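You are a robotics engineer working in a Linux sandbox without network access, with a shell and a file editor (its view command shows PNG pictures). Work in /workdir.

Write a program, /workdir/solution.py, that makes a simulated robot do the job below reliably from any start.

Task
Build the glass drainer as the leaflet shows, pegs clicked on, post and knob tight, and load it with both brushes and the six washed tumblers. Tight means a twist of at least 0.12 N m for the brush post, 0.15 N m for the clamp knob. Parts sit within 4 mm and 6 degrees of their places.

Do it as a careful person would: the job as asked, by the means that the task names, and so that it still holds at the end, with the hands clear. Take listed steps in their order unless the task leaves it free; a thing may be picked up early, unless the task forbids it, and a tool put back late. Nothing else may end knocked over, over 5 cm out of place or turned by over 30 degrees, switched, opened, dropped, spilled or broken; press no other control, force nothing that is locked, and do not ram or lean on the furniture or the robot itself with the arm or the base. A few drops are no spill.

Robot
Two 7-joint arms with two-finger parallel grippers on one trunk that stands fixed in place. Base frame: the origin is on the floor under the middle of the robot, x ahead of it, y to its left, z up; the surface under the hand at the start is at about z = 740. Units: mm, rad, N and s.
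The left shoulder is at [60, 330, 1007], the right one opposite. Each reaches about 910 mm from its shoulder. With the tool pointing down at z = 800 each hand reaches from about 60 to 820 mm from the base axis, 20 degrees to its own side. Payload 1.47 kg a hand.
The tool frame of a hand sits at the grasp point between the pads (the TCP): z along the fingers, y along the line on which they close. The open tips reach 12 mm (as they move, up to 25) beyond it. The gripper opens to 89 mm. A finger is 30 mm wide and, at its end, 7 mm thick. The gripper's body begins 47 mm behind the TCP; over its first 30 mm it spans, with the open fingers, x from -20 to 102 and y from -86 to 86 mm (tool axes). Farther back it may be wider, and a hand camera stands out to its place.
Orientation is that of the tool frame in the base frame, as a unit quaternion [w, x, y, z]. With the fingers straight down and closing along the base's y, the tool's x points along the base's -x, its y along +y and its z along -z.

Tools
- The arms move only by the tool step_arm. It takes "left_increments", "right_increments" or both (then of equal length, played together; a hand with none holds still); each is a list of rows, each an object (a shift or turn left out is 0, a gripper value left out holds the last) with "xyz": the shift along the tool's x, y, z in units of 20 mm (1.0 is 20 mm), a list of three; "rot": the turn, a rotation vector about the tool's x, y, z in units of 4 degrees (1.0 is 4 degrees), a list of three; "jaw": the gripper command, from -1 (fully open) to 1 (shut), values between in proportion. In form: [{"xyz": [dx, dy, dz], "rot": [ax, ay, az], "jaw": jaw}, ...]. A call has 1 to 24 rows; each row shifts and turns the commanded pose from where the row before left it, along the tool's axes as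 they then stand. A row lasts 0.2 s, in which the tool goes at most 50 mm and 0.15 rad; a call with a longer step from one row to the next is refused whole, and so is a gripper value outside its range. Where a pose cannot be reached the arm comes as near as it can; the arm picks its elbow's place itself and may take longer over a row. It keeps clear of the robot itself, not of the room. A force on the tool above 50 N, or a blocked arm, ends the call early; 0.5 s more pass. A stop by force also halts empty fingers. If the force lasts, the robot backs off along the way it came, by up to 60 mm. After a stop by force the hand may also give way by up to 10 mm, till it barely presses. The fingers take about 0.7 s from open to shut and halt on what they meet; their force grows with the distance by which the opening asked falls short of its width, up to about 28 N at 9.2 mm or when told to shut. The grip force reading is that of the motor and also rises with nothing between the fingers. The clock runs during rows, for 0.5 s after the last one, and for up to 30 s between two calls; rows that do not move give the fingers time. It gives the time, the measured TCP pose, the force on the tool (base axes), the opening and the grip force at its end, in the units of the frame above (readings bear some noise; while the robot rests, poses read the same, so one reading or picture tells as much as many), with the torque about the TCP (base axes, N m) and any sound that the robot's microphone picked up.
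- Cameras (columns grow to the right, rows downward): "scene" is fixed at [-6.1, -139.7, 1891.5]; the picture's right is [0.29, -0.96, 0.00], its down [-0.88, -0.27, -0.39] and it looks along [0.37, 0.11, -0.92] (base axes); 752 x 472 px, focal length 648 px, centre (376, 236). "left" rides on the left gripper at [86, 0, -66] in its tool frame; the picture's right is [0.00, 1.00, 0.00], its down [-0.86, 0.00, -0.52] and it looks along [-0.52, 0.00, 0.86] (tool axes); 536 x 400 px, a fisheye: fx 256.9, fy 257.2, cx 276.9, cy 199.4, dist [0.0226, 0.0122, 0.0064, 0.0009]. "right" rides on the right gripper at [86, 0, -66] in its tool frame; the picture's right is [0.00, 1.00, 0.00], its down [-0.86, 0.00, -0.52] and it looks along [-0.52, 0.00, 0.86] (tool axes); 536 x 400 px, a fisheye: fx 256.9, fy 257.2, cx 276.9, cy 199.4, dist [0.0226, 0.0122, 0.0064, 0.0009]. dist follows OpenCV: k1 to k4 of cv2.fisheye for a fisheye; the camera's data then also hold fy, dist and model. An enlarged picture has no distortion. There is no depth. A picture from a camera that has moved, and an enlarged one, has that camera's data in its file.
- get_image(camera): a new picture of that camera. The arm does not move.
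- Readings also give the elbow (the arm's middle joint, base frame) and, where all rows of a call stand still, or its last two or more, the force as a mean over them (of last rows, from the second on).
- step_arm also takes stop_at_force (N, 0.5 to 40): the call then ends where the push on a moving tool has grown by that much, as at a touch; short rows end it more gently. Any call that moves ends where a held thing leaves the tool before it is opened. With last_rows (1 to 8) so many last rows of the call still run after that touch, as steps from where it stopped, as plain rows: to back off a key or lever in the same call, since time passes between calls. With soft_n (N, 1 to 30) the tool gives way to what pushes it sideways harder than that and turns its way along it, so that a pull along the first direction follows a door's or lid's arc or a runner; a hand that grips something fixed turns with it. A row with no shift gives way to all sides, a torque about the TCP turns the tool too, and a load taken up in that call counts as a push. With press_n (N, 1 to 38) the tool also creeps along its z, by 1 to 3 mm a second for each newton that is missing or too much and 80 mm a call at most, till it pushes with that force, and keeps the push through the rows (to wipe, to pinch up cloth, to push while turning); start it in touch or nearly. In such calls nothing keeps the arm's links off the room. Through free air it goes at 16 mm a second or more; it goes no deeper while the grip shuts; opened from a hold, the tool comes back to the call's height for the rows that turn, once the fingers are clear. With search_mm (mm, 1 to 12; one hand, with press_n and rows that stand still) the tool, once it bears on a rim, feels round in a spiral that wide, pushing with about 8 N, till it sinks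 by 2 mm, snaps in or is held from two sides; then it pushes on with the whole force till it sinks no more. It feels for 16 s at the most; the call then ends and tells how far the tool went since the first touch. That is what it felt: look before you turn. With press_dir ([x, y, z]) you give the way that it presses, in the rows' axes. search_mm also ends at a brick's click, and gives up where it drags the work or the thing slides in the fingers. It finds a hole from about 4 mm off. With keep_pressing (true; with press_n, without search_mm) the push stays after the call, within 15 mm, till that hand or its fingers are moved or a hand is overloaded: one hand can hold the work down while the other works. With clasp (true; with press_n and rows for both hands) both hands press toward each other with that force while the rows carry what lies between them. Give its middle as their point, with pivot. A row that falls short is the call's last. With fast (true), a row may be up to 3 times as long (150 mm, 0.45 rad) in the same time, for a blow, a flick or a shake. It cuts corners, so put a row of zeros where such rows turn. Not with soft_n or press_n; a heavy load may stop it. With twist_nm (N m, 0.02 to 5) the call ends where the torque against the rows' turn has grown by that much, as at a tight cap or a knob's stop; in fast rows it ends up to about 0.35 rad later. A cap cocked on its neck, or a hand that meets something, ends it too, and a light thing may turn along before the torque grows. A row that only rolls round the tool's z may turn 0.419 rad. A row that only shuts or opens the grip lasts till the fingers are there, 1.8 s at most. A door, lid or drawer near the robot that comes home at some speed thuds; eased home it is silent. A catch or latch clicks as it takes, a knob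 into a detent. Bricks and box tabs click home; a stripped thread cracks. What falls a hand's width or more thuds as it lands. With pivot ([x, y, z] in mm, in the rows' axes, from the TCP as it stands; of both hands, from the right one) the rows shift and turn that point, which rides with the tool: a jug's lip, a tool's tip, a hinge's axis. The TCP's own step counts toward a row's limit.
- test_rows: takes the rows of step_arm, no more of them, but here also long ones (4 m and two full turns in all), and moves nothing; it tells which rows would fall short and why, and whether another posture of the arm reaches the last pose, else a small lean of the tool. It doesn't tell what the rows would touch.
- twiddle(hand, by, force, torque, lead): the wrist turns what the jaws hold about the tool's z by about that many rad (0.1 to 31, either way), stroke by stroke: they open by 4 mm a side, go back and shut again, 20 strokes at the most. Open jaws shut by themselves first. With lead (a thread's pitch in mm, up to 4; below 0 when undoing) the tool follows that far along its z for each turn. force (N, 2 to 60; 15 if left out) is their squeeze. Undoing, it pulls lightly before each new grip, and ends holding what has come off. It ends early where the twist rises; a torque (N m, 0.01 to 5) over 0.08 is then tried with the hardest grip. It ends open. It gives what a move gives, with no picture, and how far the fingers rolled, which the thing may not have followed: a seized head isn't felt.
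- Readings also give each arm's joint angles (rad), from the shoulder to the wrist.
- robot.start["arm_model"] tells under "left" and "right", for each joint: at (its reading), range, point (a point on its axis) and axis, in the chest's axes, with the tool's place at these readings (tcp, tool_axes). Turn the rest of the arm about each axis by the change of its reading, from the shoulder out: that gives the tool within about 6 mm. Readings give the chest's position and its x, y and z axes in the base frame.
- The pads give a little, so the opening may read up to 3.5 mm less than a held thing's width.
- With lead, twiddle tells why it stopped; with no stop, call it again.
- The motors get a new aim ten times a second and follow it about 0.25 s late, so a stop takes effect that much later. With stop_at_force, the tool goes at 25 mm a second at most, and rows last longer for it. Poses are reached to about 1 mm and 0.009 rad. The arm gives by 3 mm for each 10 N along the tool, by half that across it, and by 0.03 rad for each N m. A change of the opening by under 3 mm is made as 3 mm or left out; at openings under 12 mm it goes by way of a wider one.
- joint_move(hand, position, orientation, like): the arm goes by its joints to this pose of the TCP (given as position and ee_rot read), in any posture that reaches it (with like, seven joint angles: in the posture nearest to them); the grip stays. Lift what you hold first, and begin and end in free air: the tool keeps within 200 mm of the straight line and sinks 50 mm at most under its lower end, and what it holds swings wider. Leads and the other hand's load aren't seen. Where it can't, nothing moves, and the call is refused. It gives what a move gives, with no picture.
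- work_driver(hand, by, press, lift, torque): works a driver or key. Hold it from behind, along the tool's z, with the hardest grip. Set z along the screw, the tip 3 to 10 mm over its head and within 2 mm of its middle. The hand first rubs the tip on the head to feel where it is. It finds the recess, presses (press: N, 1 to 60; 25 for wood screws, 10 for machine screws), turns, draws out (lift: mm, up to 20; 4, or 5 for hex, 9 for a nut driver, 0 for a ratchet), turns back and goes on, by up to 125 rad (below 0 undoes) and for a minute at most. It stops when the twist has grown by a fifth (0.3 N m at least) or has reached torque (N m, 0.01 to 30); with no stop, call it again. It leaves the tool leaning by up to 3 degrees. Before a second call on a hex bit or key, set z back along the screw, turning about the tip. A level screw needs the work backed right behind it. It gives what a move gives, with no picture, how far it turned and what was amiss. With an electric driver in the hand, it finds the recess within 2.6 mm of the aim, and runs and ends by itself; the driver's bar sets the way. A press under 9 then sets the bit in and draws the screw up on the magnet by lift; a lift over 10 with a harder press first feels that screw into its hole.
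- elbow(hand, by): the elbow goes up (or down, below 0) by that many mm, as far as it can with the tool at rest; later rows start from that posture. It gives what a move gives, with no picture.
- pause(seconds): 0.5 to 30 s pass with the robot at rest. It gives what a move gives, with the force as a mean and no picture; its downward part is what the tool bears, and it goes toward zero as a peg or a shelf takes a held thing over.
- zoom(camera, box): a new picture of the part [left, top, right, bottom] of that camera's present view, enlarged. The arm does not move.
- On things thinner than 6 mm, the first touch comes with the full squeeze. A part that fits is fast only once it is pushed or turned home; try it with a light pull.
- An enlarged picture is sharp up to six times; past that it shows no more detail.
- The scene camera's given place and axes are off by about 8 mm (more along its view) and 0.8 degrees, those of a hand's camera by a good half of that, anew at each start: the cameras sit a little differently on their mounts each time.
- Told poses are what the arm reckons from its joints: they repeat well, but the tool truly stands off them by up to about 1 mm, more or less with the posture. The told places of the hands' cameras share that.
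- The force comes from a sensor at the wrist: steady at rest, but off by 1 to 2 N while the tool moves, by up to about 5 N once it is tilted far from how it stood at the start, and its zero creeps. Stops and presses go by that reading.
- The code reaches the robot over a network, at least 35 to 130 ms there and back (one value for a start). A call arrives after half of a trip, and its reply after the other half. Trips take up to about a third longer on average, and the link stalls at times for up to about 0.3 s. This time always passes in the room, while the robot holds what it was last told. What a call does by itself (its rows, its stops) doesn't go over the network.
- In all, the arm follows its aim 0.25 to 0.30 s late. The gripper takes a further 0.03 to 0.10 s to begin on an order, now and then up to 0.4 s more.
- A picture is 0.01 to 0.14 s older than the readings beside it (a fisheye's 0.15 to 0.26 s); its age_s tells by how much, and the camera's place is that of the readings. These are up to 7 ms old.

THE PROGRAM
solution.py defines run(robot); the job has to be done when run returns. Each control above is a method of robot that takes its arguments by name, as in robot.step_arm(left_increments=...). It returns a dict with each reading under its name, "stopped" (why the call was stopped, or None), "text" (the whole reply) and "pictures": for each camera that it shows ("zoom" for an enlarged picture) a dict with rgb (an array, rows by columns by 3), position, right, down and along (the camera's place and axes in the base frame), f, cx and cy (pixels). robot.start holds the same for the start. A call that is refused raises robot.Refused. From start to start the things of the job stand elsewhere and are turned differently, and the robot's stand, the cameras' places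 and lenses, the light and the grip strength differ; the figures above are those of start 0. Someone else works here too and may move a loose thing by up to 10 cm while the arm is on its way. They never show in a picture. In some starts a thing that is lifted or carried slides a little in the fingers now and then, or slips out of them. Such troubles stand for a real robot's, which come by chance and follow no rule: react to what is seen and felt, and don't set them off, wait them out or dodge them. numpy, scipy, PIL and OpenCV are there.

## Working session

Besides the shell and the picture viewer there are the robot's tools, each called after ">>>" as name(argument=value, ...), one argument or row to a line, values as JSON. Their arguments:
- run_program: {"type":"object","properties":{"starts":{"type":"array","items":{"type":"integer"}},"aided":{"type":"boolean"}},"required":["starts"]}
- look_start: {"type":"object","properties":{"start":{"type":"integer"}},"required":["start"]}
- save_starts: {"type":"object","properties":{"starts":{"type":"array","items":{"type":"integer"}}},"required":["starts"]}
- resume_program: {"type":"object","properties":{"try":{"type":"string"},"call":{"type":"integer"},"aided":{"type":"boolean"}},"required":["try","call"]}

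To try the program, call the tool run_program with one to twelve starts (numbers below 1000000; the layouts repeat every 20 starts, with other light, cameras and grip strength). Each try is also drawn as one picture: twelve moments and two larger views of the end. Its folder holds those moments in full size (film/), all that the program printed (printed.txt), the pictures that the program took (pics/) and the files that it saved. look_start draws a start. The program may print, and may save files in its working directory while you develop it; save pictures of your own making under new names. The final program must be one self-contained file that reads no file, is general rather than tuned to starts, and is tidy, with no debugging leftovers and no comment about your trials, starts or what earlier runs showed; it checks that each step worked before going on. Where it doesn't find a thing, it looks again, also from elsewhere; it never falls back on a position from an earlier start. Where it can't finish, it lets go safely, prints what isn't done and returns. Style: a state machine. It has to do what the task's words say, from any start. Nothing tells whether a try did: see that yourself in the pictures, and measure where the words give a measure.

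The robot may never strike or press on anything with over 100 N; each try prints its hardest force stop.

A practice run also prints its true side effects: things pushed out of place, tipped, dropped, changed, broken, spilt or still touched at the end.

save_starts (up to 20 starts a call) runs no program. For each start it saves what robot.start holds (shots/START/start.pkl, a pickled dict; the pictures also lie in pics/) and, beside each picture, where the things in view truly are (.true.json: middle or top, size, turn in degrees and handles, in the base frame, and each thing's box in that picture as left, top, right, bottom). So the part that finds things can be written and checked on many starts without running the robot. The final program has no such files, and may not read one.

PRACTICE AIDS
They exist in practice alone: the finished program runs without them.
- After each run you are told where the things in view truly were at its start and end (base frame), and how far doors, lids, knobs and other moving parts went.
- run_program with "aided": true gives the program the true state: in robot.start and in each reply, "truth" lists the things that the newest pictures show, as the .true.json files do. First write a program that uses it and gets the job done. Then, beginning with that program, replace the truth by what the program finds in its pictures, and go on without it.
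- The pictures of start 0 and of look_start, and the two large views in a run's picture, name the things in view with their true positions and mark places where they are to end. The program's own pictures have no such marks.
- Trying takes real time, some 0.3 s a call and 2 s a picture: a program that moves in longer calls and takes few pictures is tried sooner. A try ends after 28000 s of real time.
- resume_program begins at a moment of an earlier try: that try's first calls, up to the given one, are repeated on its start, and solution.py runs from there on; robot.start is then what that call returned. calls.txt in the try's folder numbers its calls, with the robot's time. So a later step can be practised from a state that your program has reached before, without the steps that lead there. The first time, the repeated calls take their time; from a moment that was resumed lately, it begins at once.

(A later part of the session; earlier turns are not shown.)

```bash
cd /workdir; wc -l src/*.py; cat dev/build.sh; cat dev/tail.py; ls runs | tail -8
```

```text
  100 src/a_geometry.py
  216 src/b_motion.py
  297 src/c_vision.py
  235 src/d_parts.py
  158 src/e_finding.py
   40 src/f_calibration.py
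  223 src/g_scene.py
  406 src/h_hand.py
  347 src/j_job.py
 2022 total
#!/bin/bash
# build.sh [RUNDIR CALL] : solution.py with the logging tail
cd /workdir; R=None; [ -n "$1" ] && R="('$1',$2)"
ST=$(python -c "
import re;s=open('src/j_job.py').read();print(re.findall(r'def (\w+)\(self\):',s[s.index('# ---- states'):]))")
{ cat src/*.py; echo "RESUME=$R; DROP_SHARE=${DROP:-0}; OVER_TRAY=${OVER:-0}; DROP_KINDS=[${KINDS:-CUP,POST,PLATE,KNOB,BRUSH,GREEN,CLEAR}]"; echo "STATES=[n for n in $ST]"; cat dev/tail.py; } > solution.py; python -c "import ast;ast.parse(open('/workdir/solution.py').read())"


# ======================= development logging =======================
import pickle, time, sys, os, traceback
np.set_printoptions(precision=1, suppress=True, linewidth=200)
LOG=open('log.txt','w'); META={'snaps':[],'fits':[],'states':[]}; DEV={'n':0,'t':0,'state':'','job':None,'T0':time.time()}
def log(*a): LOG.write(' '.join(str(x) for x in a)+'\n'); LOG.flush()
def _extra(r): return ' | '.join(l[:150] for l in r['text'].split('\n') if l and not l.startswith(('stopped in row','time','left_','right_','chest')) and 'joints allow' not in l and not l.startswith('stops so far'))
_call=Link.call
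def call(self,name,**k):
    r=_call(self,name,**k); DEV['n']+=1; DEV['t']=self.readings['time']
    if name not in('pause','get_image','zoom'):
        h=k.get('hand') or ('left' if 'left_increments' in k else 'right'); o={a:b for a,b in k.items() if not a.endswith('increments') and a not in('hand','press_dir','like','position','orientation')}
        log(f"  #{DEV['n']} t{DEV['t']:.0f} {name if name!='step_arm' else len(k[h+'_increments'])} {h[0].upper()}",o or '',np.array(r[h+'_position']),'w',r[h+'_width'],'F',np.array(r[h+'_ft_force']),('Mz %.2f'%r[h+'_moment'][2]) if DEV['state']=='tighten' else '',(r['stopped'] or '')[:17],_extra(r))
    return r
Link.call=call
_snap=Hand.snap
def snap(self,box=None):
    p=_snap(self,box); p.id=len(META['snaps']); os.makedirs('snaps',exist_ok=True)
    META['snaps'].append(dict(n=DEV['n'],hand=self.name,tool=(p.tool.p,p.tool.R),opening=p.opening,focal=p.focal,centre=p.centre,bend=p.bend,state=DEV['state']))
    cv2.imwrite(f'snaps/{p.id}.png',p.raw[...,::-1]); return p
Hand.snap=snap
_pinit=Picture.__init__
def pinit(self,data,*a): _pinit(self,data,*a); self.raw=np.asarray(data['rgb'],np.uint8); self.id=-1
Picture.__init__=pinit
_fit_pose=fit_pose
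def fit_pose(kind,pose,pictures,error=8.0,freedom=ON_TOP,frame=None,riders=()):
    q,s=_fit_pose(kind,pose,pictures,error,freedom,frame,riders)
    if sys._getframe(1).f_code.co_name not in('candidates_in','<listcomp>','posts_in','trawl','find_leaflet'):
        R=pictures[0].tool.R; c=kind.shape.length/2*Z
        log(f'    fit {len(META["fits"])} {kind.name} pic{pictures[0].id} e{error} sup {s:.2f} tool-d',R.T@(q.p-pose.p),'mid',R.T@(q(c)-pose(c)),'rot',R.T@turn_vector(q.R@pose.R.T)/DEG,'at',q.p)
        META['fits'].append(dict(kind=kind.name,pics=[p.id for p in pictures],pose=(pose.p,pose.R),out=(q.p,q.R),sup=s,error=error,freedom=freedom,frame=frame and (frame.p,frame.R),state=DEV['state']))
    return q,s
def _dump():
    J=DEV['job']; META['eyes']={h.name:(h.eye.told.p,h.eye.told.R,h.eye.mount.p,h.eye.mount.R,h.eye.table) for h in J.hands}
    pickle.dump(META,open('meta.pkl','wb'))
def _scene(J):
    sc=J.scene; P=lambda q:(q.p,q.R)
    return dict(table=sc.table,border=sc.border,things=[(t.kind.name,*P(t.pose)) for t in sc.things if t.kind in(TRAY,LEAFLET,BLOCK,RAIL)]+[(t.kind.name,*P(t.pose)) for t in sc.loose],filled=[s.filled for s in sc.slots],fast=[s.fast for s in sc.slots],places=[P(s.place) for s in sc.slots],
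        eyes={h.name:(*P(h.eye.told),*P(h.eye.mount),h.eye.table) for h in J.hands})
def _wrap(name):
    f=getattr(Job,name)
    def g(self):
        DEV['state']=name; DEV['job']=self; h=self.hand
        log(f"== {name} #{DEV['n']} t{DEV['t']:.0f} real{time.time()-DEV['T0']:.0f}",self.slot.kind.name if self.slot else '')
        if name in('choose','survey','scour','finish'): META['states'].append((DEV['n'],name,_scene(self))); _dump()
        try: r=f(self)
        except Setback as e: log('!! setback',e); raise
        if name=='choose' and self.slot: log('   plan',self.hand.name,f'pitch {self.take.grip.pitch/DEG:.0f}',self.take.thing.pose.p,'->',self.goal.part.p,'slot' if self.goal.slot else 'table')
        if name in('survey','scour'): log('   found',' '.join(f'{t.kind.name[:3]}{"" if t.upright else "_"}({t.pose.p[0]:.0f},{t.pose.p[1]:.0f},{t.pose.p[2]:.0f}):{t.score:.2f}/{t.support:.2f}' for t in self.scene.loose+self.scene.blocks))
        return r
    g.__name__=name; setattr(Job,name,g)
for _n in STATES: _wrap(_n)
_print=print
def print(*a):
    log('>>',*a)
    if 'in place' not in str(a[0]): _print(f"#{DEV['n']}",*a)
EXPERIMENT=None; MOST_SETBACKS=3
_press=Arm.press_down
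def press_down(self,force,rows):
    z=self.pose.p[2]; _press(self,force,rows); J=DEV['job']; s=J.goal.pose(self.load.pose).p
    log(f'    gap {J.slot.kind.name} {force}N before {z-s[2]:.1f} after {self.pose.p[2]-s[2]:.1f} off',(self.pose.p-s)[:2])
Arm.press_down=press_down
_go=Arm.go; DROPS=[]
def go(self,poses,opening=None):
    if DEV['state']=='carry' and self.load and self.load.kind in DROPS and len(poses)>8 and DEV.get('dropped') is not DEV['job'].slot:
        DEV['dropped']=DEV['job'].slot
        DROPS.remove(self.load.kind); ks=[k for k in range(2,len(poses)-1) if not OVER_TRAY or DEV['job'].scene.tray.kind.shape.covers(DEV['job'].scene.tray.pose.inverse()(poses[k+1].p))] or [3]; k=int(DEV['rng'].choice(ks)); _go(self,poses[:k]); self.play(poses[k:k+3],self.load_width+10)
        print('TEST DROP',self.load.kind.name,'at',poses[k].p.round()); raise Setback('test drop')
    _go(self,poses,opening)
Arm.go=go
def run(robot):
    DEV['rng']=np.random.default_rng(int(abs(robot.start.get('left_position',[1])[0])*10)+int(time.time())%1000); DROPS[:]=[k for k in DROP_KINDS if DEV['rng'].random()<DROP_SHARE]
    if RESUME:
        S0=pickle.load(open(f'/workdir/runs/{RESUME[0]}/start.pkl','rb')); now=dict(robot.start)
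        if 'left_position' not in now: now=robot.pause(seconds=0.5)
        robot.start.clear(); robot.start.update(S0)
    pickle.dump(dict(robot.start),open('start.pkl','wb'))
    J=Job(robot); DEV['job']=J
    try:
        if RESUME:
            J.link.readings=now
            for h in J.hands: h.aim=h.pose
            n,_,S=[s for s in pickle.load(open(f'/workdir/runs/{RESUME[0]}/meta.pkl','rb'))['states'] if s[0]<=RESUME[1]][-1]
            K={k.name:k for k in (TRAY,LEAFLET,BLOCK,RAIL,PEG,CUP,POST,PLATE,KNOB,BRUSH,GREEN,CLEAR)}; sc=J.scene; T=[Thing(K[k],Pose(p,R)) for k,p,R in S['things']]
            sc.table,sc.border=S['table'],S['border']; sc.tray,sc.leaflet=T[:2]; sc.blocks=[t for t in T if t.kind is BLOCK]; sc.rails=[t for t in T if t.kind is RAIL]; sc.loose=[t for t in T[2:] if t.kind not in (BLOCK,RAIL)]
            for s,f in zip(sc.slots,S['filled']): s.filled=f
            for s,f in zip(sc.slots,S.get('fast',[s.filled and s.kind in(PEG,POST,KNOB) for s in sc.slots])): s.fast=f
            for s,q in zip(sc.slots,S.get('places',[])): s.place=Pose(*q)
            for h in J.hands: e=S['eyes'][h.name]; h.eye.told,h.eye.mount,h.eye.table=Pose(*e[:2]),Pose(*e[2:4]),e[4]
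            J.hand=max(J.hands,key=lambda h:norm(h.pose.p-h.home.p)); DEV['n']=RESUME[1]
            def survey(): del J.survey; return (EXPERIMENT(J) if EXPERIMENT else J.choose)
            if _=='choose': J.survey=survey
        J.run()
    except Exception: log(traceback.format_exc()); raise
    finally: _dump(); _print('calls',DEV['n'],'sim',round(DEV['t']),'real',round(time.time()-DEV['T0']))
027_start58
028_start58
029_start58
030_start42
031_start42
032_start42
033_start42
034_start42
```

```bash
cd /workdir; cat src/a_geometry.py src/b_motion.py
```

```text
import copy
import math
from collections import Counter
from functools import cached_property, lru_cache
from itertools import accumulate, islice

import cv2
import numpy as np
from scipy import fft, ndimage
from scipy.spatial.distance import cdist
from scipy.spatial.transform import Rotation

DEG = np.pi / 180
X, Y, Z = np.eye(3)


# --------------------------------------------------------------------------- geometry

def unit(v):
    v = np.asarray(v, float)
    return v / np.maximum(np.linalg.norm(v, axis=-1, keepdims=True), 1e-12)


def norm(v):
    return float(np.sqrt(np.vdot(v, v)))


def turn(vector):
    x, y, z = map(float, vector)
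    angle = max(math.hypot(x, y, z), 1e-9)
    a, b, c = math.sin(angle) / angle, (1 - math.cos(angle)) / angle ** 2, math.cos(angle)
    return np.array([[c + b * x * x, b * x * y - a * z, b * x * z + a * y],
                     [b * x * y + a * z, c + b * y * y, b * y * z - a * x],
                     [b * x * z - a * y, b * y * z + a * x, c + b * z * z]])


def turn_vector(matrix):
    return cv2.Rodrigues(matrix)[0][:, 0]


def cross(a, b):
    return a[..., [1, 2, 0]] * b[..., [2, 0, 1]] - a[..., [2, 0, 1]] * b[..., [1, 2, 0]]


def swing(a, b):
    """The shortest rotation vector that takes direction a to direction b."""
    axis = cross(a, b)
    if norm(axis) < 1e-9 and a @ b < 0:
        return np.pi * unit(cross(a, X if abs(a[0]) < 0.9 else Y))
    return unit(axis) * np.arctan2(norm(axis), a @ b)


def heading(angle):
    return np.array([np.cos(angle), np.sin(angle), 0.0])


def bearing(v):
    return np.arctan2(v[1], v[0])


def wrap(angle):
    return (angle + np.pi) % (2 * np.pi) - np.pi


def flat(v):
    return np.array([v[0], v[1], 0.0])


def level(v, z):
    return np.array([v[0], v[1], z])


def downward(side, pitch=0.0):
    """Tool axes with the camera on the side of that bearing; pitch swings the fingers toward the camera's side."""
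    return turn(Z * side) @ np.diag([1.0, -1.0, -1.0]) @ turn(Y * pitch)


class Pose:
    def __init__(self, p=(0, 0, 0), R=np.eye(3)):
        self.p, self.R = np.array(p, float), np.array(R, float)

    def __matmul__(self, other):
        return Pose(self.p + self.R @ other.p, self.R @ other.R)

    def __call__(self, points):
        return np.asarray(points, float) @ self.R.T + self.p

    def inverse(self):
        return Pose(-self.R.T @ self.p, self.R.T)

    def shifted(self, v):
        return Pose(self.p + v, self.R)

    def at_height(self, z):
        return Pose(level(self.p, z), self.R)

    @property
    def axis(self):
        return self.R[:, 2]


# --------------------------------------------------------------------------- arms

ROW_MM, ROW_RAD, ROWS_PER_CALL = 46.0, 0.14, 24
FULL_OPENING = 89.0


class Setback(Exception):
    """A step did not work out; the state machine looks again and retries."""


class Chain:
    """Kinematics of one arm, used to foresee what it can reach."""

    def __init__(self, model, chest):
        self.zero = np.array(model["at"])
        self.points = chest(model["point"])
        self.axes = unit(model["axis"]) @ chest.R.T
        self.tool = chest @ Pose(model["tcp"], np.array(model["tool_axes"]).T)
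        self.low, self.high = np.array(model["range"]).T
        self.roll_sense = np.sign(self.axes[6] @ self.tool.axis)
        self.twists = np.zeros((7, 4, 4))
        self.twists[:, :3, :3] = cross(np.eye(3), self.axes[:, None])
        self.twists[:, :3, 3] = cross(self.points, self.axes)

    def forward(self, joints):
        """The tool's pose, and a point and the direction of each joint's axis."""
        angles = (joints - self.zero)[:, None, None]
        steps = np.eye(4) + np.sin(angles) * self.twists + (1 - np.cos(angles)) * (self.twists @ self.twists)
        frames = np.array(list(accumulate(steps, np.matmul)))
        R, t = frames[:, :3, :3], frames[:, :3, 3]
        return Pose(t[6], R[6]) @ self.tool, np.einsum("nij,nj->ni", R, self.points) + t, np.einsum("nij,nj->ni", R, self.axes)

    def solve(self, joints, goal, rounds=6):
        """Least joint motion toward the goal; returns the joints and how far short they stay (mm)."""
        for i in range(rounds + 1):
            pose, points, axes = self.forward(joints)
            error = np.concatenate([(goal.p - pose.p) / 300, turn_vector(goal.R @ pose.R.T)])
            if i == rounds or norm(error) < 1e-3:
                break
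            J = np.vstack([cross(axes, pose.p - points).T / 300, axes.T])
            step = J.T @ np.linalg.solve(J @ J.T + 2e-4 * np.eye(6), error)
            joints = joints + step * min(1.0, 0.6 / np.abs(step).max())
        return joints, 300 * norm(error)

    def slack(self, joints):
        """How far (rad) the posture is from a joint's end and from the stretched arm."""
        return min((joints - self.low).min(), (self.high - joints).min(), joints[3] - 0.45)

    def follow(self, joints, poses):
        """The joints along a path and the least slack on it (below 0: not feasible)."""
        track, least = [], np.inf
        for pose in poses:
            joints, short = self.solve(joints, pose)
            track.append(joints)
            least = min(least, self.slack(joints) if short < 2 else -1.0)
        return track, least

    def spheres(self, joints):
        """Upper arm, forearm and wrist as centres and radii."""
        shoulder, _, elbow, _, wrist, _, flange = self.forward(joints)[1]
        centres = np.vstack([np.linspace(shoulder, elbow, 4), np.linspace(elbow, wrist, 7)[1:], (wrist + flange) / 2])
        return centres, np.r_[np.full(9, 60.0), 72, 55]


def line(start, goal, winding=0, step=ROW_MM, turn_step=ROW_RAD, ease=True):
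    """Poses along a straight move; winding adds whole turns about the tool's own axis."""
    tilt = swing(start.axis, goal.axis)
    rest = (turn(tilt) @ start.R).T @ goal.R
    roll = np.arctan2(rest[1, 0], rest[0, 0]) + 2 * np.pi * winding
    length = max(norm(goal.p - start.p) / step, np.hypot(norm(tilt), roll) / turn_step)
    weights = np.ones(max(1, int(np.ceil(length))))
    if ease and length > 0.5:
        weights = np.r_[0.4, np.ones(max(1, int(np.ceil(length - 1.1)))), 0.5, 0.2]
    return [Pose(start.p + t * (goal.p - start.p), turn(t * tilt) @ start.R @ turn(t * roll * Z))
            for t in np.cumsum(weights) / weights.sum()]


def rows_along(start, poses):
    rows = []
    for pose in poses:
        step = start.inverse() @ pose
        rows.append({"xyz": (step.p / 20).tolist(), "rot": (turn_vector(step.R) / (4 * DEG)).tolist()})
        start = pose
    return rows


def jaw_for(opening):
    return float(np.clip(1 - 2 * opening / FULL_OPENING, -1, 1))


class Link:
    """The line to the robot; keeps the newest readings and counts the snaps that were heard."""

    def __init__(self, robot):
        self.robot, self.readings, self.moved, self.snaps = robot, robot.start, True, 0

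    def call(self, name, **arguments):
        try:
            reply = getattr(self.robot, name)(**arguments)
        except self.robot.Refused as refusal:
            raise Setback(f"{name} was refused: {refusal}")
        if "left_position" in reply:
            self.readings, self.moved = reply, name != "pause"
        self.snaps += "snap" in reply["text"]
        return reply

    def settle(self):
        if self.moved:
            self.call("pause", seconds=0.7)


class Arm:
    def __init__(self, link, name):
        start = link.robot.start
        self.link, self.name = link, name
        self.side = 1 if name == "left" else -1
        self.chain = Chain(start["arm_model"][name], Pose(start["chest position"], np.array(start["chest axes"]).T))
        self.shoulder = self.chain.points[0]
        self.aim = self.pose

    def reading(self, key):
        return np.array(self.link.readings[f"{self.name}_{key}"], float)

    @property
    def pose(self):
        w, x, y, z = self.reading("ee_rot")
        return Pose(self.reading("position"), Rotation.from_quat([x, y, z, w]).as_matrix())

    @property
    def joints(self):
        return self.reading("joint angles")

    @property
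    def opening(self):
        return float(self.reading("width"))

    def posture(self, pose):
        """Elbow-up joints for a pose and their slack."""
        out = flat(pose.p - 200 * pose.axis - self.shoulder)
        roll = wrap(bearing(pose.R[:, 1]) + np.pi / 2 - bearing(out))
        seed = np.array([-self.side * bearing(out), (norm(out) - 400) / 330, 0, 1.9, 0, 1.2, self.side * roll])
        joints, short = self.chain.solve(seed, pose, rounds=14)
        joints[6] = wrap(joints[6])
        return joints, self.chain.slack(joints) if short < 2 else -short

    def twist(self, joints, pose):
        """How far (rad) a joint has strayed from the elbow-up posture."""
        return np.abs(wrap(joints - self.posture(pose)[0])).max()

    def route(self, start, joints, goal, **pace):
        """The straight move to the goal, wound the way the wrist can go: poses, joints and slack."""
        poses = line(start, goal, **pace)
        track, slack = self.chain.follow(joints, poses)
        if abs(track[-1][6]) > np.pi:
            poses = line(start, goal, -int(np.sign(track[-1][6] * self.chain.roll_sense)), **pace)
            track, slack = self.chain.follow(joints, poses)
        return poses, track, slack

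    def play(self, poses, opening=None, still=0, **options):
        return play_together(self.link, {self: poses}, {self: opening}, still, **options)

    def go(self, poses, opening=None):
        """Plays a path through free air."""
        reply = self.play(poses, opening)
        if ended_early(reply):
            raise Setback(f"the {self.name} arm did not get there: {reply['stopped'] or 'out of reach'}")

    def move(self, goal, opening=None, step=ROW_MM):
        self.go(line(self.aim, goal, step=step), opening)

    def feel_down(self, drop, force=4.0, step=4.0):
        """Sinks slowly until it meets something; returns how much of the way is left."""
        goal = self.aim.shifted(-drop * Z)
        self.play(line(self.aim, goal, step=step, ease=False), stop_at_force=force)
        return self.pose.p[2] - goal.p[2]

    def press_down(self, force, rows):
        self.play([], still=rows, press_n=force, press_dir=(self.aim.R.T @ -Z).tolist())

    def grip(self, opening):
        self.link.call("step_arm", **{self.name + "_increments": [{"jaw": jaw_for(opening)}]})
        return self.opening

    def unwind(self, pose):
        """Go by the joints to the elbow-up posture."""
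        x, y, z, w = Rotation.from_matrix(pose.R).as_quat()
        self.link.call("joint_move", hand=self.name, position=pose.p.tolist(), orientation=[w, x, y, z],
                       like=self.posture(pose)[0].tolist())
        self.aim = pose if norm(self.pose.p - pose.p) < 2 else self.pose


def ended_early(reply):
    return bool(reply["stopped"]) or "out of reach" in reply["text"]


def play_together(link, paths, openings=None, still=0, **options):
    """Plays the arms' paths at once; ends at the first call that is stopped or falls short."""
    count = max(len(poses) for poses in paths.values()) + still
    paths = {arm: poses + [poses[-1] if poses else arm.aim] * (count - len(poses)) for arm, poses in paths.items()}
    for first in range(0, count, ROWS_PER_CALL):
        arguments = {}
        for arm, poses in paths.items():
            part = poses[first:first + ROWS_PER_CALL]
            rows = rows_along(arm.aim, part)
            if openings and openings.get(arm) is not None:
                rows[0]["jaw"] = jaw_for(openings[arm])
            arguments[arm.name + "_increments"] = rows
        reply = link.call("step_arm", **arguments, **options)
        ended = ended_early(reply)
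        for arm, poses in paths.items():
            arm.aim = arm.pose if ended or "press_n" in options else poses[first:first + ROWS_PER_CALL][-1]
        if ended:
            break
    return reply
```

```bash
cd /workdir; cat src/d_parts.py
```

```text
# --------------------------------------------------------------------------- shapes and parts

FLOOR = 10.8
STUDS = np.array([[-125.1 + 82.05 * i, side * 43.0, FLOOR] for side in (1, -1) for i in range(3)])
RINGS = np.array([[124.7, side * 54.3, FLOOR] for side in (1, -1)])
THREAD = np.array([124.7, 0, FLOOR])


class Solid:
    """A solid of revolution about z, given by (radius, height) from the bottom up."""

    MARGIN = 130

    def __init__(self, *profile):
        self.profile = np.array(profile, float)
        self.radii, self.heights = self.profile.T + [[0], [1e-6]] * np.arange(len(profile))
        self.length = self.heights[-1]

    def radius(self, height):
        return np.interp(height, self.heights, self.radii, left=0, right=0)

    @cached_property
    def distances(self):
        """Signed distances over radius and height, every half millimetre."""
        radius, height = np.meshgrid(np.arange(0, self.radii.max() + self.MARGIN, 0.5),
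                                     np.arange(-self.MARGIN, self.length + self.MARGIN, 0.5), indexing="ij")
        inside = radius < self.radius(height)
        return (ndimage.distance_transform_edt(~inside) - ndimage.distance_transform_edt(inside)) / 2

    def distance(self, points):
        cells = np.hypot(points[..., 0], points[..., 1]), points[..., 2] + self.MARGIN
        return self.distances[tuple(np.clip(2 * cell + 0.5, 0, size - 1).astype(int)
                                    for cell, size in zip(cells, self.distances.shape))]

    @cached_property
    def skin(self):
        heights = np.unique(np.r_[self.heights, np.arange(self.heights[0], self.length, 12.0)])
        return np.vstack([circle(height * Z, self.radius(height), 12)[0] for height in heights])

    def outline(self, eye):
        """The rims and flanks that graze the sight lines from the eye."""
        parts = []
        for radius, height in self.profile:
            points, tangents = circle(height * Z, radius, int(np.clip(2 * radius, 12, 40)))
            parts.append((points, tangents * np.sign(eye[2] - height)))
        out, away = unit(flat(eye)), max(norm(flat(eye)), 1e-6)
        for (r0, h0), (r1, h1) in zip(self.profile, self.profile[1:]):
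            cosine = (r0 + (r1 - r0) * (eye[2] - h0) / (h1 - h0)) / away if h1 - h0 > 3 else 1
            for sense in (1, -1) if abs(cosine) < 1 else ():
                spoke = cosine * out + sense * np.sqrt(1 - cosine ** 2) * cross(Z, out)
                ends = [r0 * spoke + h0 * Z, r1 * spoke + h1 * Z][::sense]
                parts.append(segments((*ends, 1 + int((h1 - h0) / 4))))
        points, tangents = joined(*parts)
        probes = points[:, None] + unit(points - eye)[:, None] * np.sinh(np.linspace(-5, 5, 90))[:, None] * 1.5
        buried = np.hypot(probes[..., 0], probes[..., 1]) < self.radius(probes[..., 2]) - 0.05
        return points[~buried.any(1)], tangents[~buried.any(1)]

    def sketch(self, middles, axes):
        """For many poses in a camera's frame: a few points and tangents on the flanks and the end rims."""
        middles, axes = np.float32(middles)[:, None], np.float32(axes)[:, None]
        side = np.float32(unit(cross(axes, middles)))
        frames = np.concatenate([side, cross(axes, side), axes], axis=1)
        heights = np.tile(np.linspace(0.1, 0.9, 5) * self.length, 2)
        flanks = np.outer(self.radius(heights) * np.repeat([1, -1], 5), X) + np.outer(heights, Z), np.tile(Z, (10, 1))
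        points, tangents = joined(flanks, circle(0 * Z, self.radii[0], 8), circle(self.length * Z, self.radii[-2], 8))
        return middles + np.float32(points - self.length / 2 * Z) @ frames, np.float32(tangents) @ frames

    def depth(self, axes):
        """How far its lowest point is under its middle."""
        return (self.radii * np.hypot(*axes.T[:2])[:, None] - (self.heights - self.length / 2) * axes[:, 2:]).max(1)

    @property
    def inverted(self):
        return Pose(self.length * Z, turn(np.pi * Y))

    def lying(self, first, second):
        """How it rests on a level top when these two points of its profile bear."""
        (r0, h0), (r1, h1) = self.profile[[first, second]]
        dip = np.arctan2(r0 - r1, h1 - h0)
        return Pose((r0 * np.cos(dip) + h0 * np.sin(dip)) * Z, turn((np.pi / 2 + dip) * Y))


class Slab:
    """A box with its length along x; holes are given by x and radius."""

    def __init__(self, length, width, bottom, top, holes=()):
        self.middle = (bottom + top) / 2 * Z
        self.half = np.array([length, width, top - bottom]) / 2
        self.length, self.holes = top, holes

    def distance(self, points):
        return box_distance(points, self.middle, self.half)

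    @cached_property
    def skin(self):
        return box_points(np.c_[self.middle - self.half, self.middle + self.half], 12)

    def outline(self, eye):
        """Seen from above: of each side the top edge, or the bottom edge where that side faces the eye."""
        points, tangents = rectangle(*2 * self.half[:2], self.length, 6)
        facing = ((eye - points) * cross(tangents, Z)).sum(1) > 0
        points[facing] -= 2 * self.half[2] * Z
        parts = [(points, tangents)]
        for x, radius in self.holes:
            centre = x * X + self.length * Z
            points, tangents = circle(centre, -radius, 24)
            near = (points - centre) @ unit(flat(eye - centre)) > 0.3 * radius
            parts.append((points[near], tangents[near]))
        return joined(*parts)


def box_distance(points, middle, half):
    beyond = np.abs(points - middle) - half
    return np.linalg.norm(np.maximum(beyond, 0), axis=-1) + np.minimum(beyond.max(-1), 0)


class TrayShape(Slab):
    """Its x points to the brush end."""

    def covers(self, points):
        return np.all(np.abs(points[..., :2]) < self.half[:2], axis=-1)

    def distance(self, points):
        outer = super().distance(points)
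        hollow = box_distance(points, (FLOOR + 50) * Z, [self.half[0] - 8, self.half[1] - 8, 50])
        studs = box_distance(points[..., None, :], np.vstack([STUDS, THREAD]), [4, 4, 13]).min(-1)
        return np.minimum(np.maximum(outer, -hollow), studs)

    def outline(self, eye):
        points, tangents = rectangle(*2 * self.half[:2], self.length, 9)
        far = ((eye - points) * cross(tangents, Z)).sum(1) < 0
        return points[far], tangents[far]


class Tent:
    """The leaflet: its bottom edge runs along x, and it leans back toward y."""

    FRONT, RIDGE, BACK = np.array([[0, -97.5, 0], [0, 47.5, 260], [0, 97.5, 0]])
    HALF = 210 * X
    length = RIDGE[2]
    skin = np.linspace(np.linspace([FRONT, BACK] - HALF, [FRONT, BACK] + HALF, 12),
                       np.linspace([RIDGE] - HALF, [RIDGE] + HALF, 12), 8).reshape(-1, 3)

    def distance(self, points):
        front = (points - self.RIDGE) @ unit(cross(X, self.RIDGE - self.FRONT))
        back = (points - self.RIDGE) @ unit(cross(self.RIDGE - self.BACK, X))
        return np.max([front, back, np.abs(points[..., 0]) - self.HALF[0], points[..., 2] - self.length], axis=0)

    def outline(self, eye):
        left, right, rise = self.FRONT - self.HALF, self.FRONT + self.HALF, (self.RIDGE - self.FRONT) / 2
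        return segments((left + rise, left, 10), (left, right, 30), (right, right + rise, 10))


class Grip:
    """The fingers across a part's axis, pitched from straight down that axis, with the tips bite mm past it."""

    def __init__(self, width, height, bite, pitch):
        R = downward(0, pitch)
        self.width, self.bite, self.pitch, self.play, self.risk = width, bite, pitch, 3.5, 0
        self.pose = Pose(height * Z + (bite - tip_reach(width)) * R[:, 2], R)


class Snatch(Grip):
    """A grip on a lying part, swung aside about the vertical: a last resort at the edge of the reach. Any hold will do."""

    def __init__(self, width, height, rest, angle):
        super().__init__(width, height, 15, 154 * DEG)
        up = rest.R[2]
        self.pose = Pose(height * Z + 7 * up, turn(angle * up)) @ self.pose.shifted(-height * Z)
        self.play, self.risk = width - 3, 120


def both_ways(degrees):
    return sorted({sign * angle * DEG for angle in degrees for sign in (1, -1)}, key=abs)


def grips(width, low, bite, *degrees):
    """Grips that leave the part free below the height low."""
    return [Grip(width, low + bite * max(np.cos(pitch), 0) + 15 * abs(np.sin(pitch)), bite, pitch)
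            for pitch in both_ways(degrees)]


def across(width, height, *degrees):
    """Grips at that height which serve to turn a lying part round."""
    return [Grip(width, height, 10 if width < 45 else 15, pitch) for pitch in both_ways(degrees)]


class Kind:
    """A kind of thing.

    It is found by its colour (on the painted part of its shape) and by edges of its tint, in one of its rests.
    It is fitted with the tool pitched by tilt at most, and stands up by itself when let go at up to lean.
    """

    def __init__(self, name, shape, colour, tint, painted=None, rests=(), grips=(), tilt=0, lean=0):
        self.name, self.shape, self.colour, self.tint, self.painted = name, shape, colour, tint, painted or shape
        self.rests, self.grips, self.tilt, self.lean = [Pose(), *rests], grips, tilt * DEG, lean * DEG
        self.spins = [Pose(R=turn(angle * DEG * Z)) for angle in range(0, 360, 15 if isinstance(shape, Solid) else 180)]


HANDLE = ((4.4, 66), (10.7, 75), (10.7, 84), (15.4, 84), (15.4, 86.7), (8.7, 86.7), (8.7, 120), (7, 121.2))
PEG_SHAPE = Solid((20.9, 0), (20.9, 3), (6.8, 14), (6.8, 54), (4.8, 57))
PEG_LYING = PEG_SHAPE.lying(1, 3)
POST_SHAPE = Solid((13.8, 0), (13.8, 3), (10, 11), (10, 104.7), (3.9, 104.7), (3.9, 123.8))
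BRUSH_SHAPE = Solid((10.4, 0), (10.4, 44.7), (2, 44.7), (2, 66), *HANDLE)
CUP_SHAPE = Solid((20.9, 0), (20.9, 21))
KNOB_SHAPE = Solid((15, 0), (15.5, 1), (15.5, 16.2), (12.9, 18.6))
TUMBLER_SHAPE = Solid((29.4, 0), (23.6, 80.5), (22, 82))

TRAY = Kind("tray", TrayShape(339.6, 183.7, 0, 18), "white", BRIGHT)
LEAFLET = Kind("leaflet", Tent(), "any", BRIGHT, painted=Slab(420, 195, -2, 2))
BLOCK = Kind("block", Slab(175.5, 52, 0, 40), "wood", None)
RIM = Kind("piece of the tray's rim", Slab(36, 7, 0, 18), "white", None)
RAIL = Kind("rail", Slab(12, 50, -13, 0), "wood", None)
PEG = Kind("peg", PEG_SHAPE, "black", DARK_OR_GREY, rests=[PEG_LYING], tilt=26, lean=23,
           grips=grips(13.8, 17, 7, 0, 12, 25, 70, 78, 85, 95, 105)
           + across(41.8, 1.5, 120, 135, 150, 165)
           + [Snatch(40, 1.5, PEG_LYING, angle) for angle in both_ways((18, 33, 48))]
           + [Snatch(60, 28, PEG_LYING, angle) for angle in both_ways((70, 90, 110))])
CUP = Kind("cup", CUP_SHAPE, "orange", WARM, rests=[CUP_SHAPE.lying(0, 1)],
           grips=grips(41.7, 10, 12, 0, 15, 30, 45, 60) + across(41.7, 10, 90, 120), tilt=46)
POST = Kind("post", POST_SHAPE, "any", None, rests=[POST_SHAPE.lying(1, 3)],
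            grips=grips(19.6, 75, 15, 0, 15, 30, 60, 75, 90, 120), tilt=8)
PLATE = Kind("plate", Slab(147.5, 37.5, 0, 6.5, ((-54, 12), (54, 12))), "dull", DARK_OR_GREY, rests=[Pose(13 * Z)],
             grips=grips(38, -4, 8, 0, 12, 24, 36), tilt=37)
KNOB = Kind("knob", KNOB_SHAPE, "black", DARK_OR_GREY, rests=[KNOB_SHAPE.lying(1, 2)],
            grips=grips(32, 4, 12, 0, 15, 30, 45, 60) + across(32, 9, 90, 120), tilt=8)
BRUSH = Kind("brush", BRUSH_SHAPE, "red", None, painted=Solid(*HANDLE), rests=[BRUSH_SHAPE.lying(0, 6)],
             grips=grips(17.4, 92, 15, 0, 15, 30, 45, 60, 75, 90) + across(30.8, 85, 90, 115, 135), tilt=76)
GREEN, CLEAR = (Kind(colour + " tumbler", TUMBLER_SHAPE, colour, None, tilt=61,
                     rests=[TUMBLER_SHAPE.inverted, TUMBLER_SHAPE.lying(0, 1)],
                     grips=grips(50.5, 55, 15, 0, 15, 30, 45, 60) + across(54, 40, 90) + across(56, 20, 120, 135, 150))
                for colour in ("green", "clear"))
```

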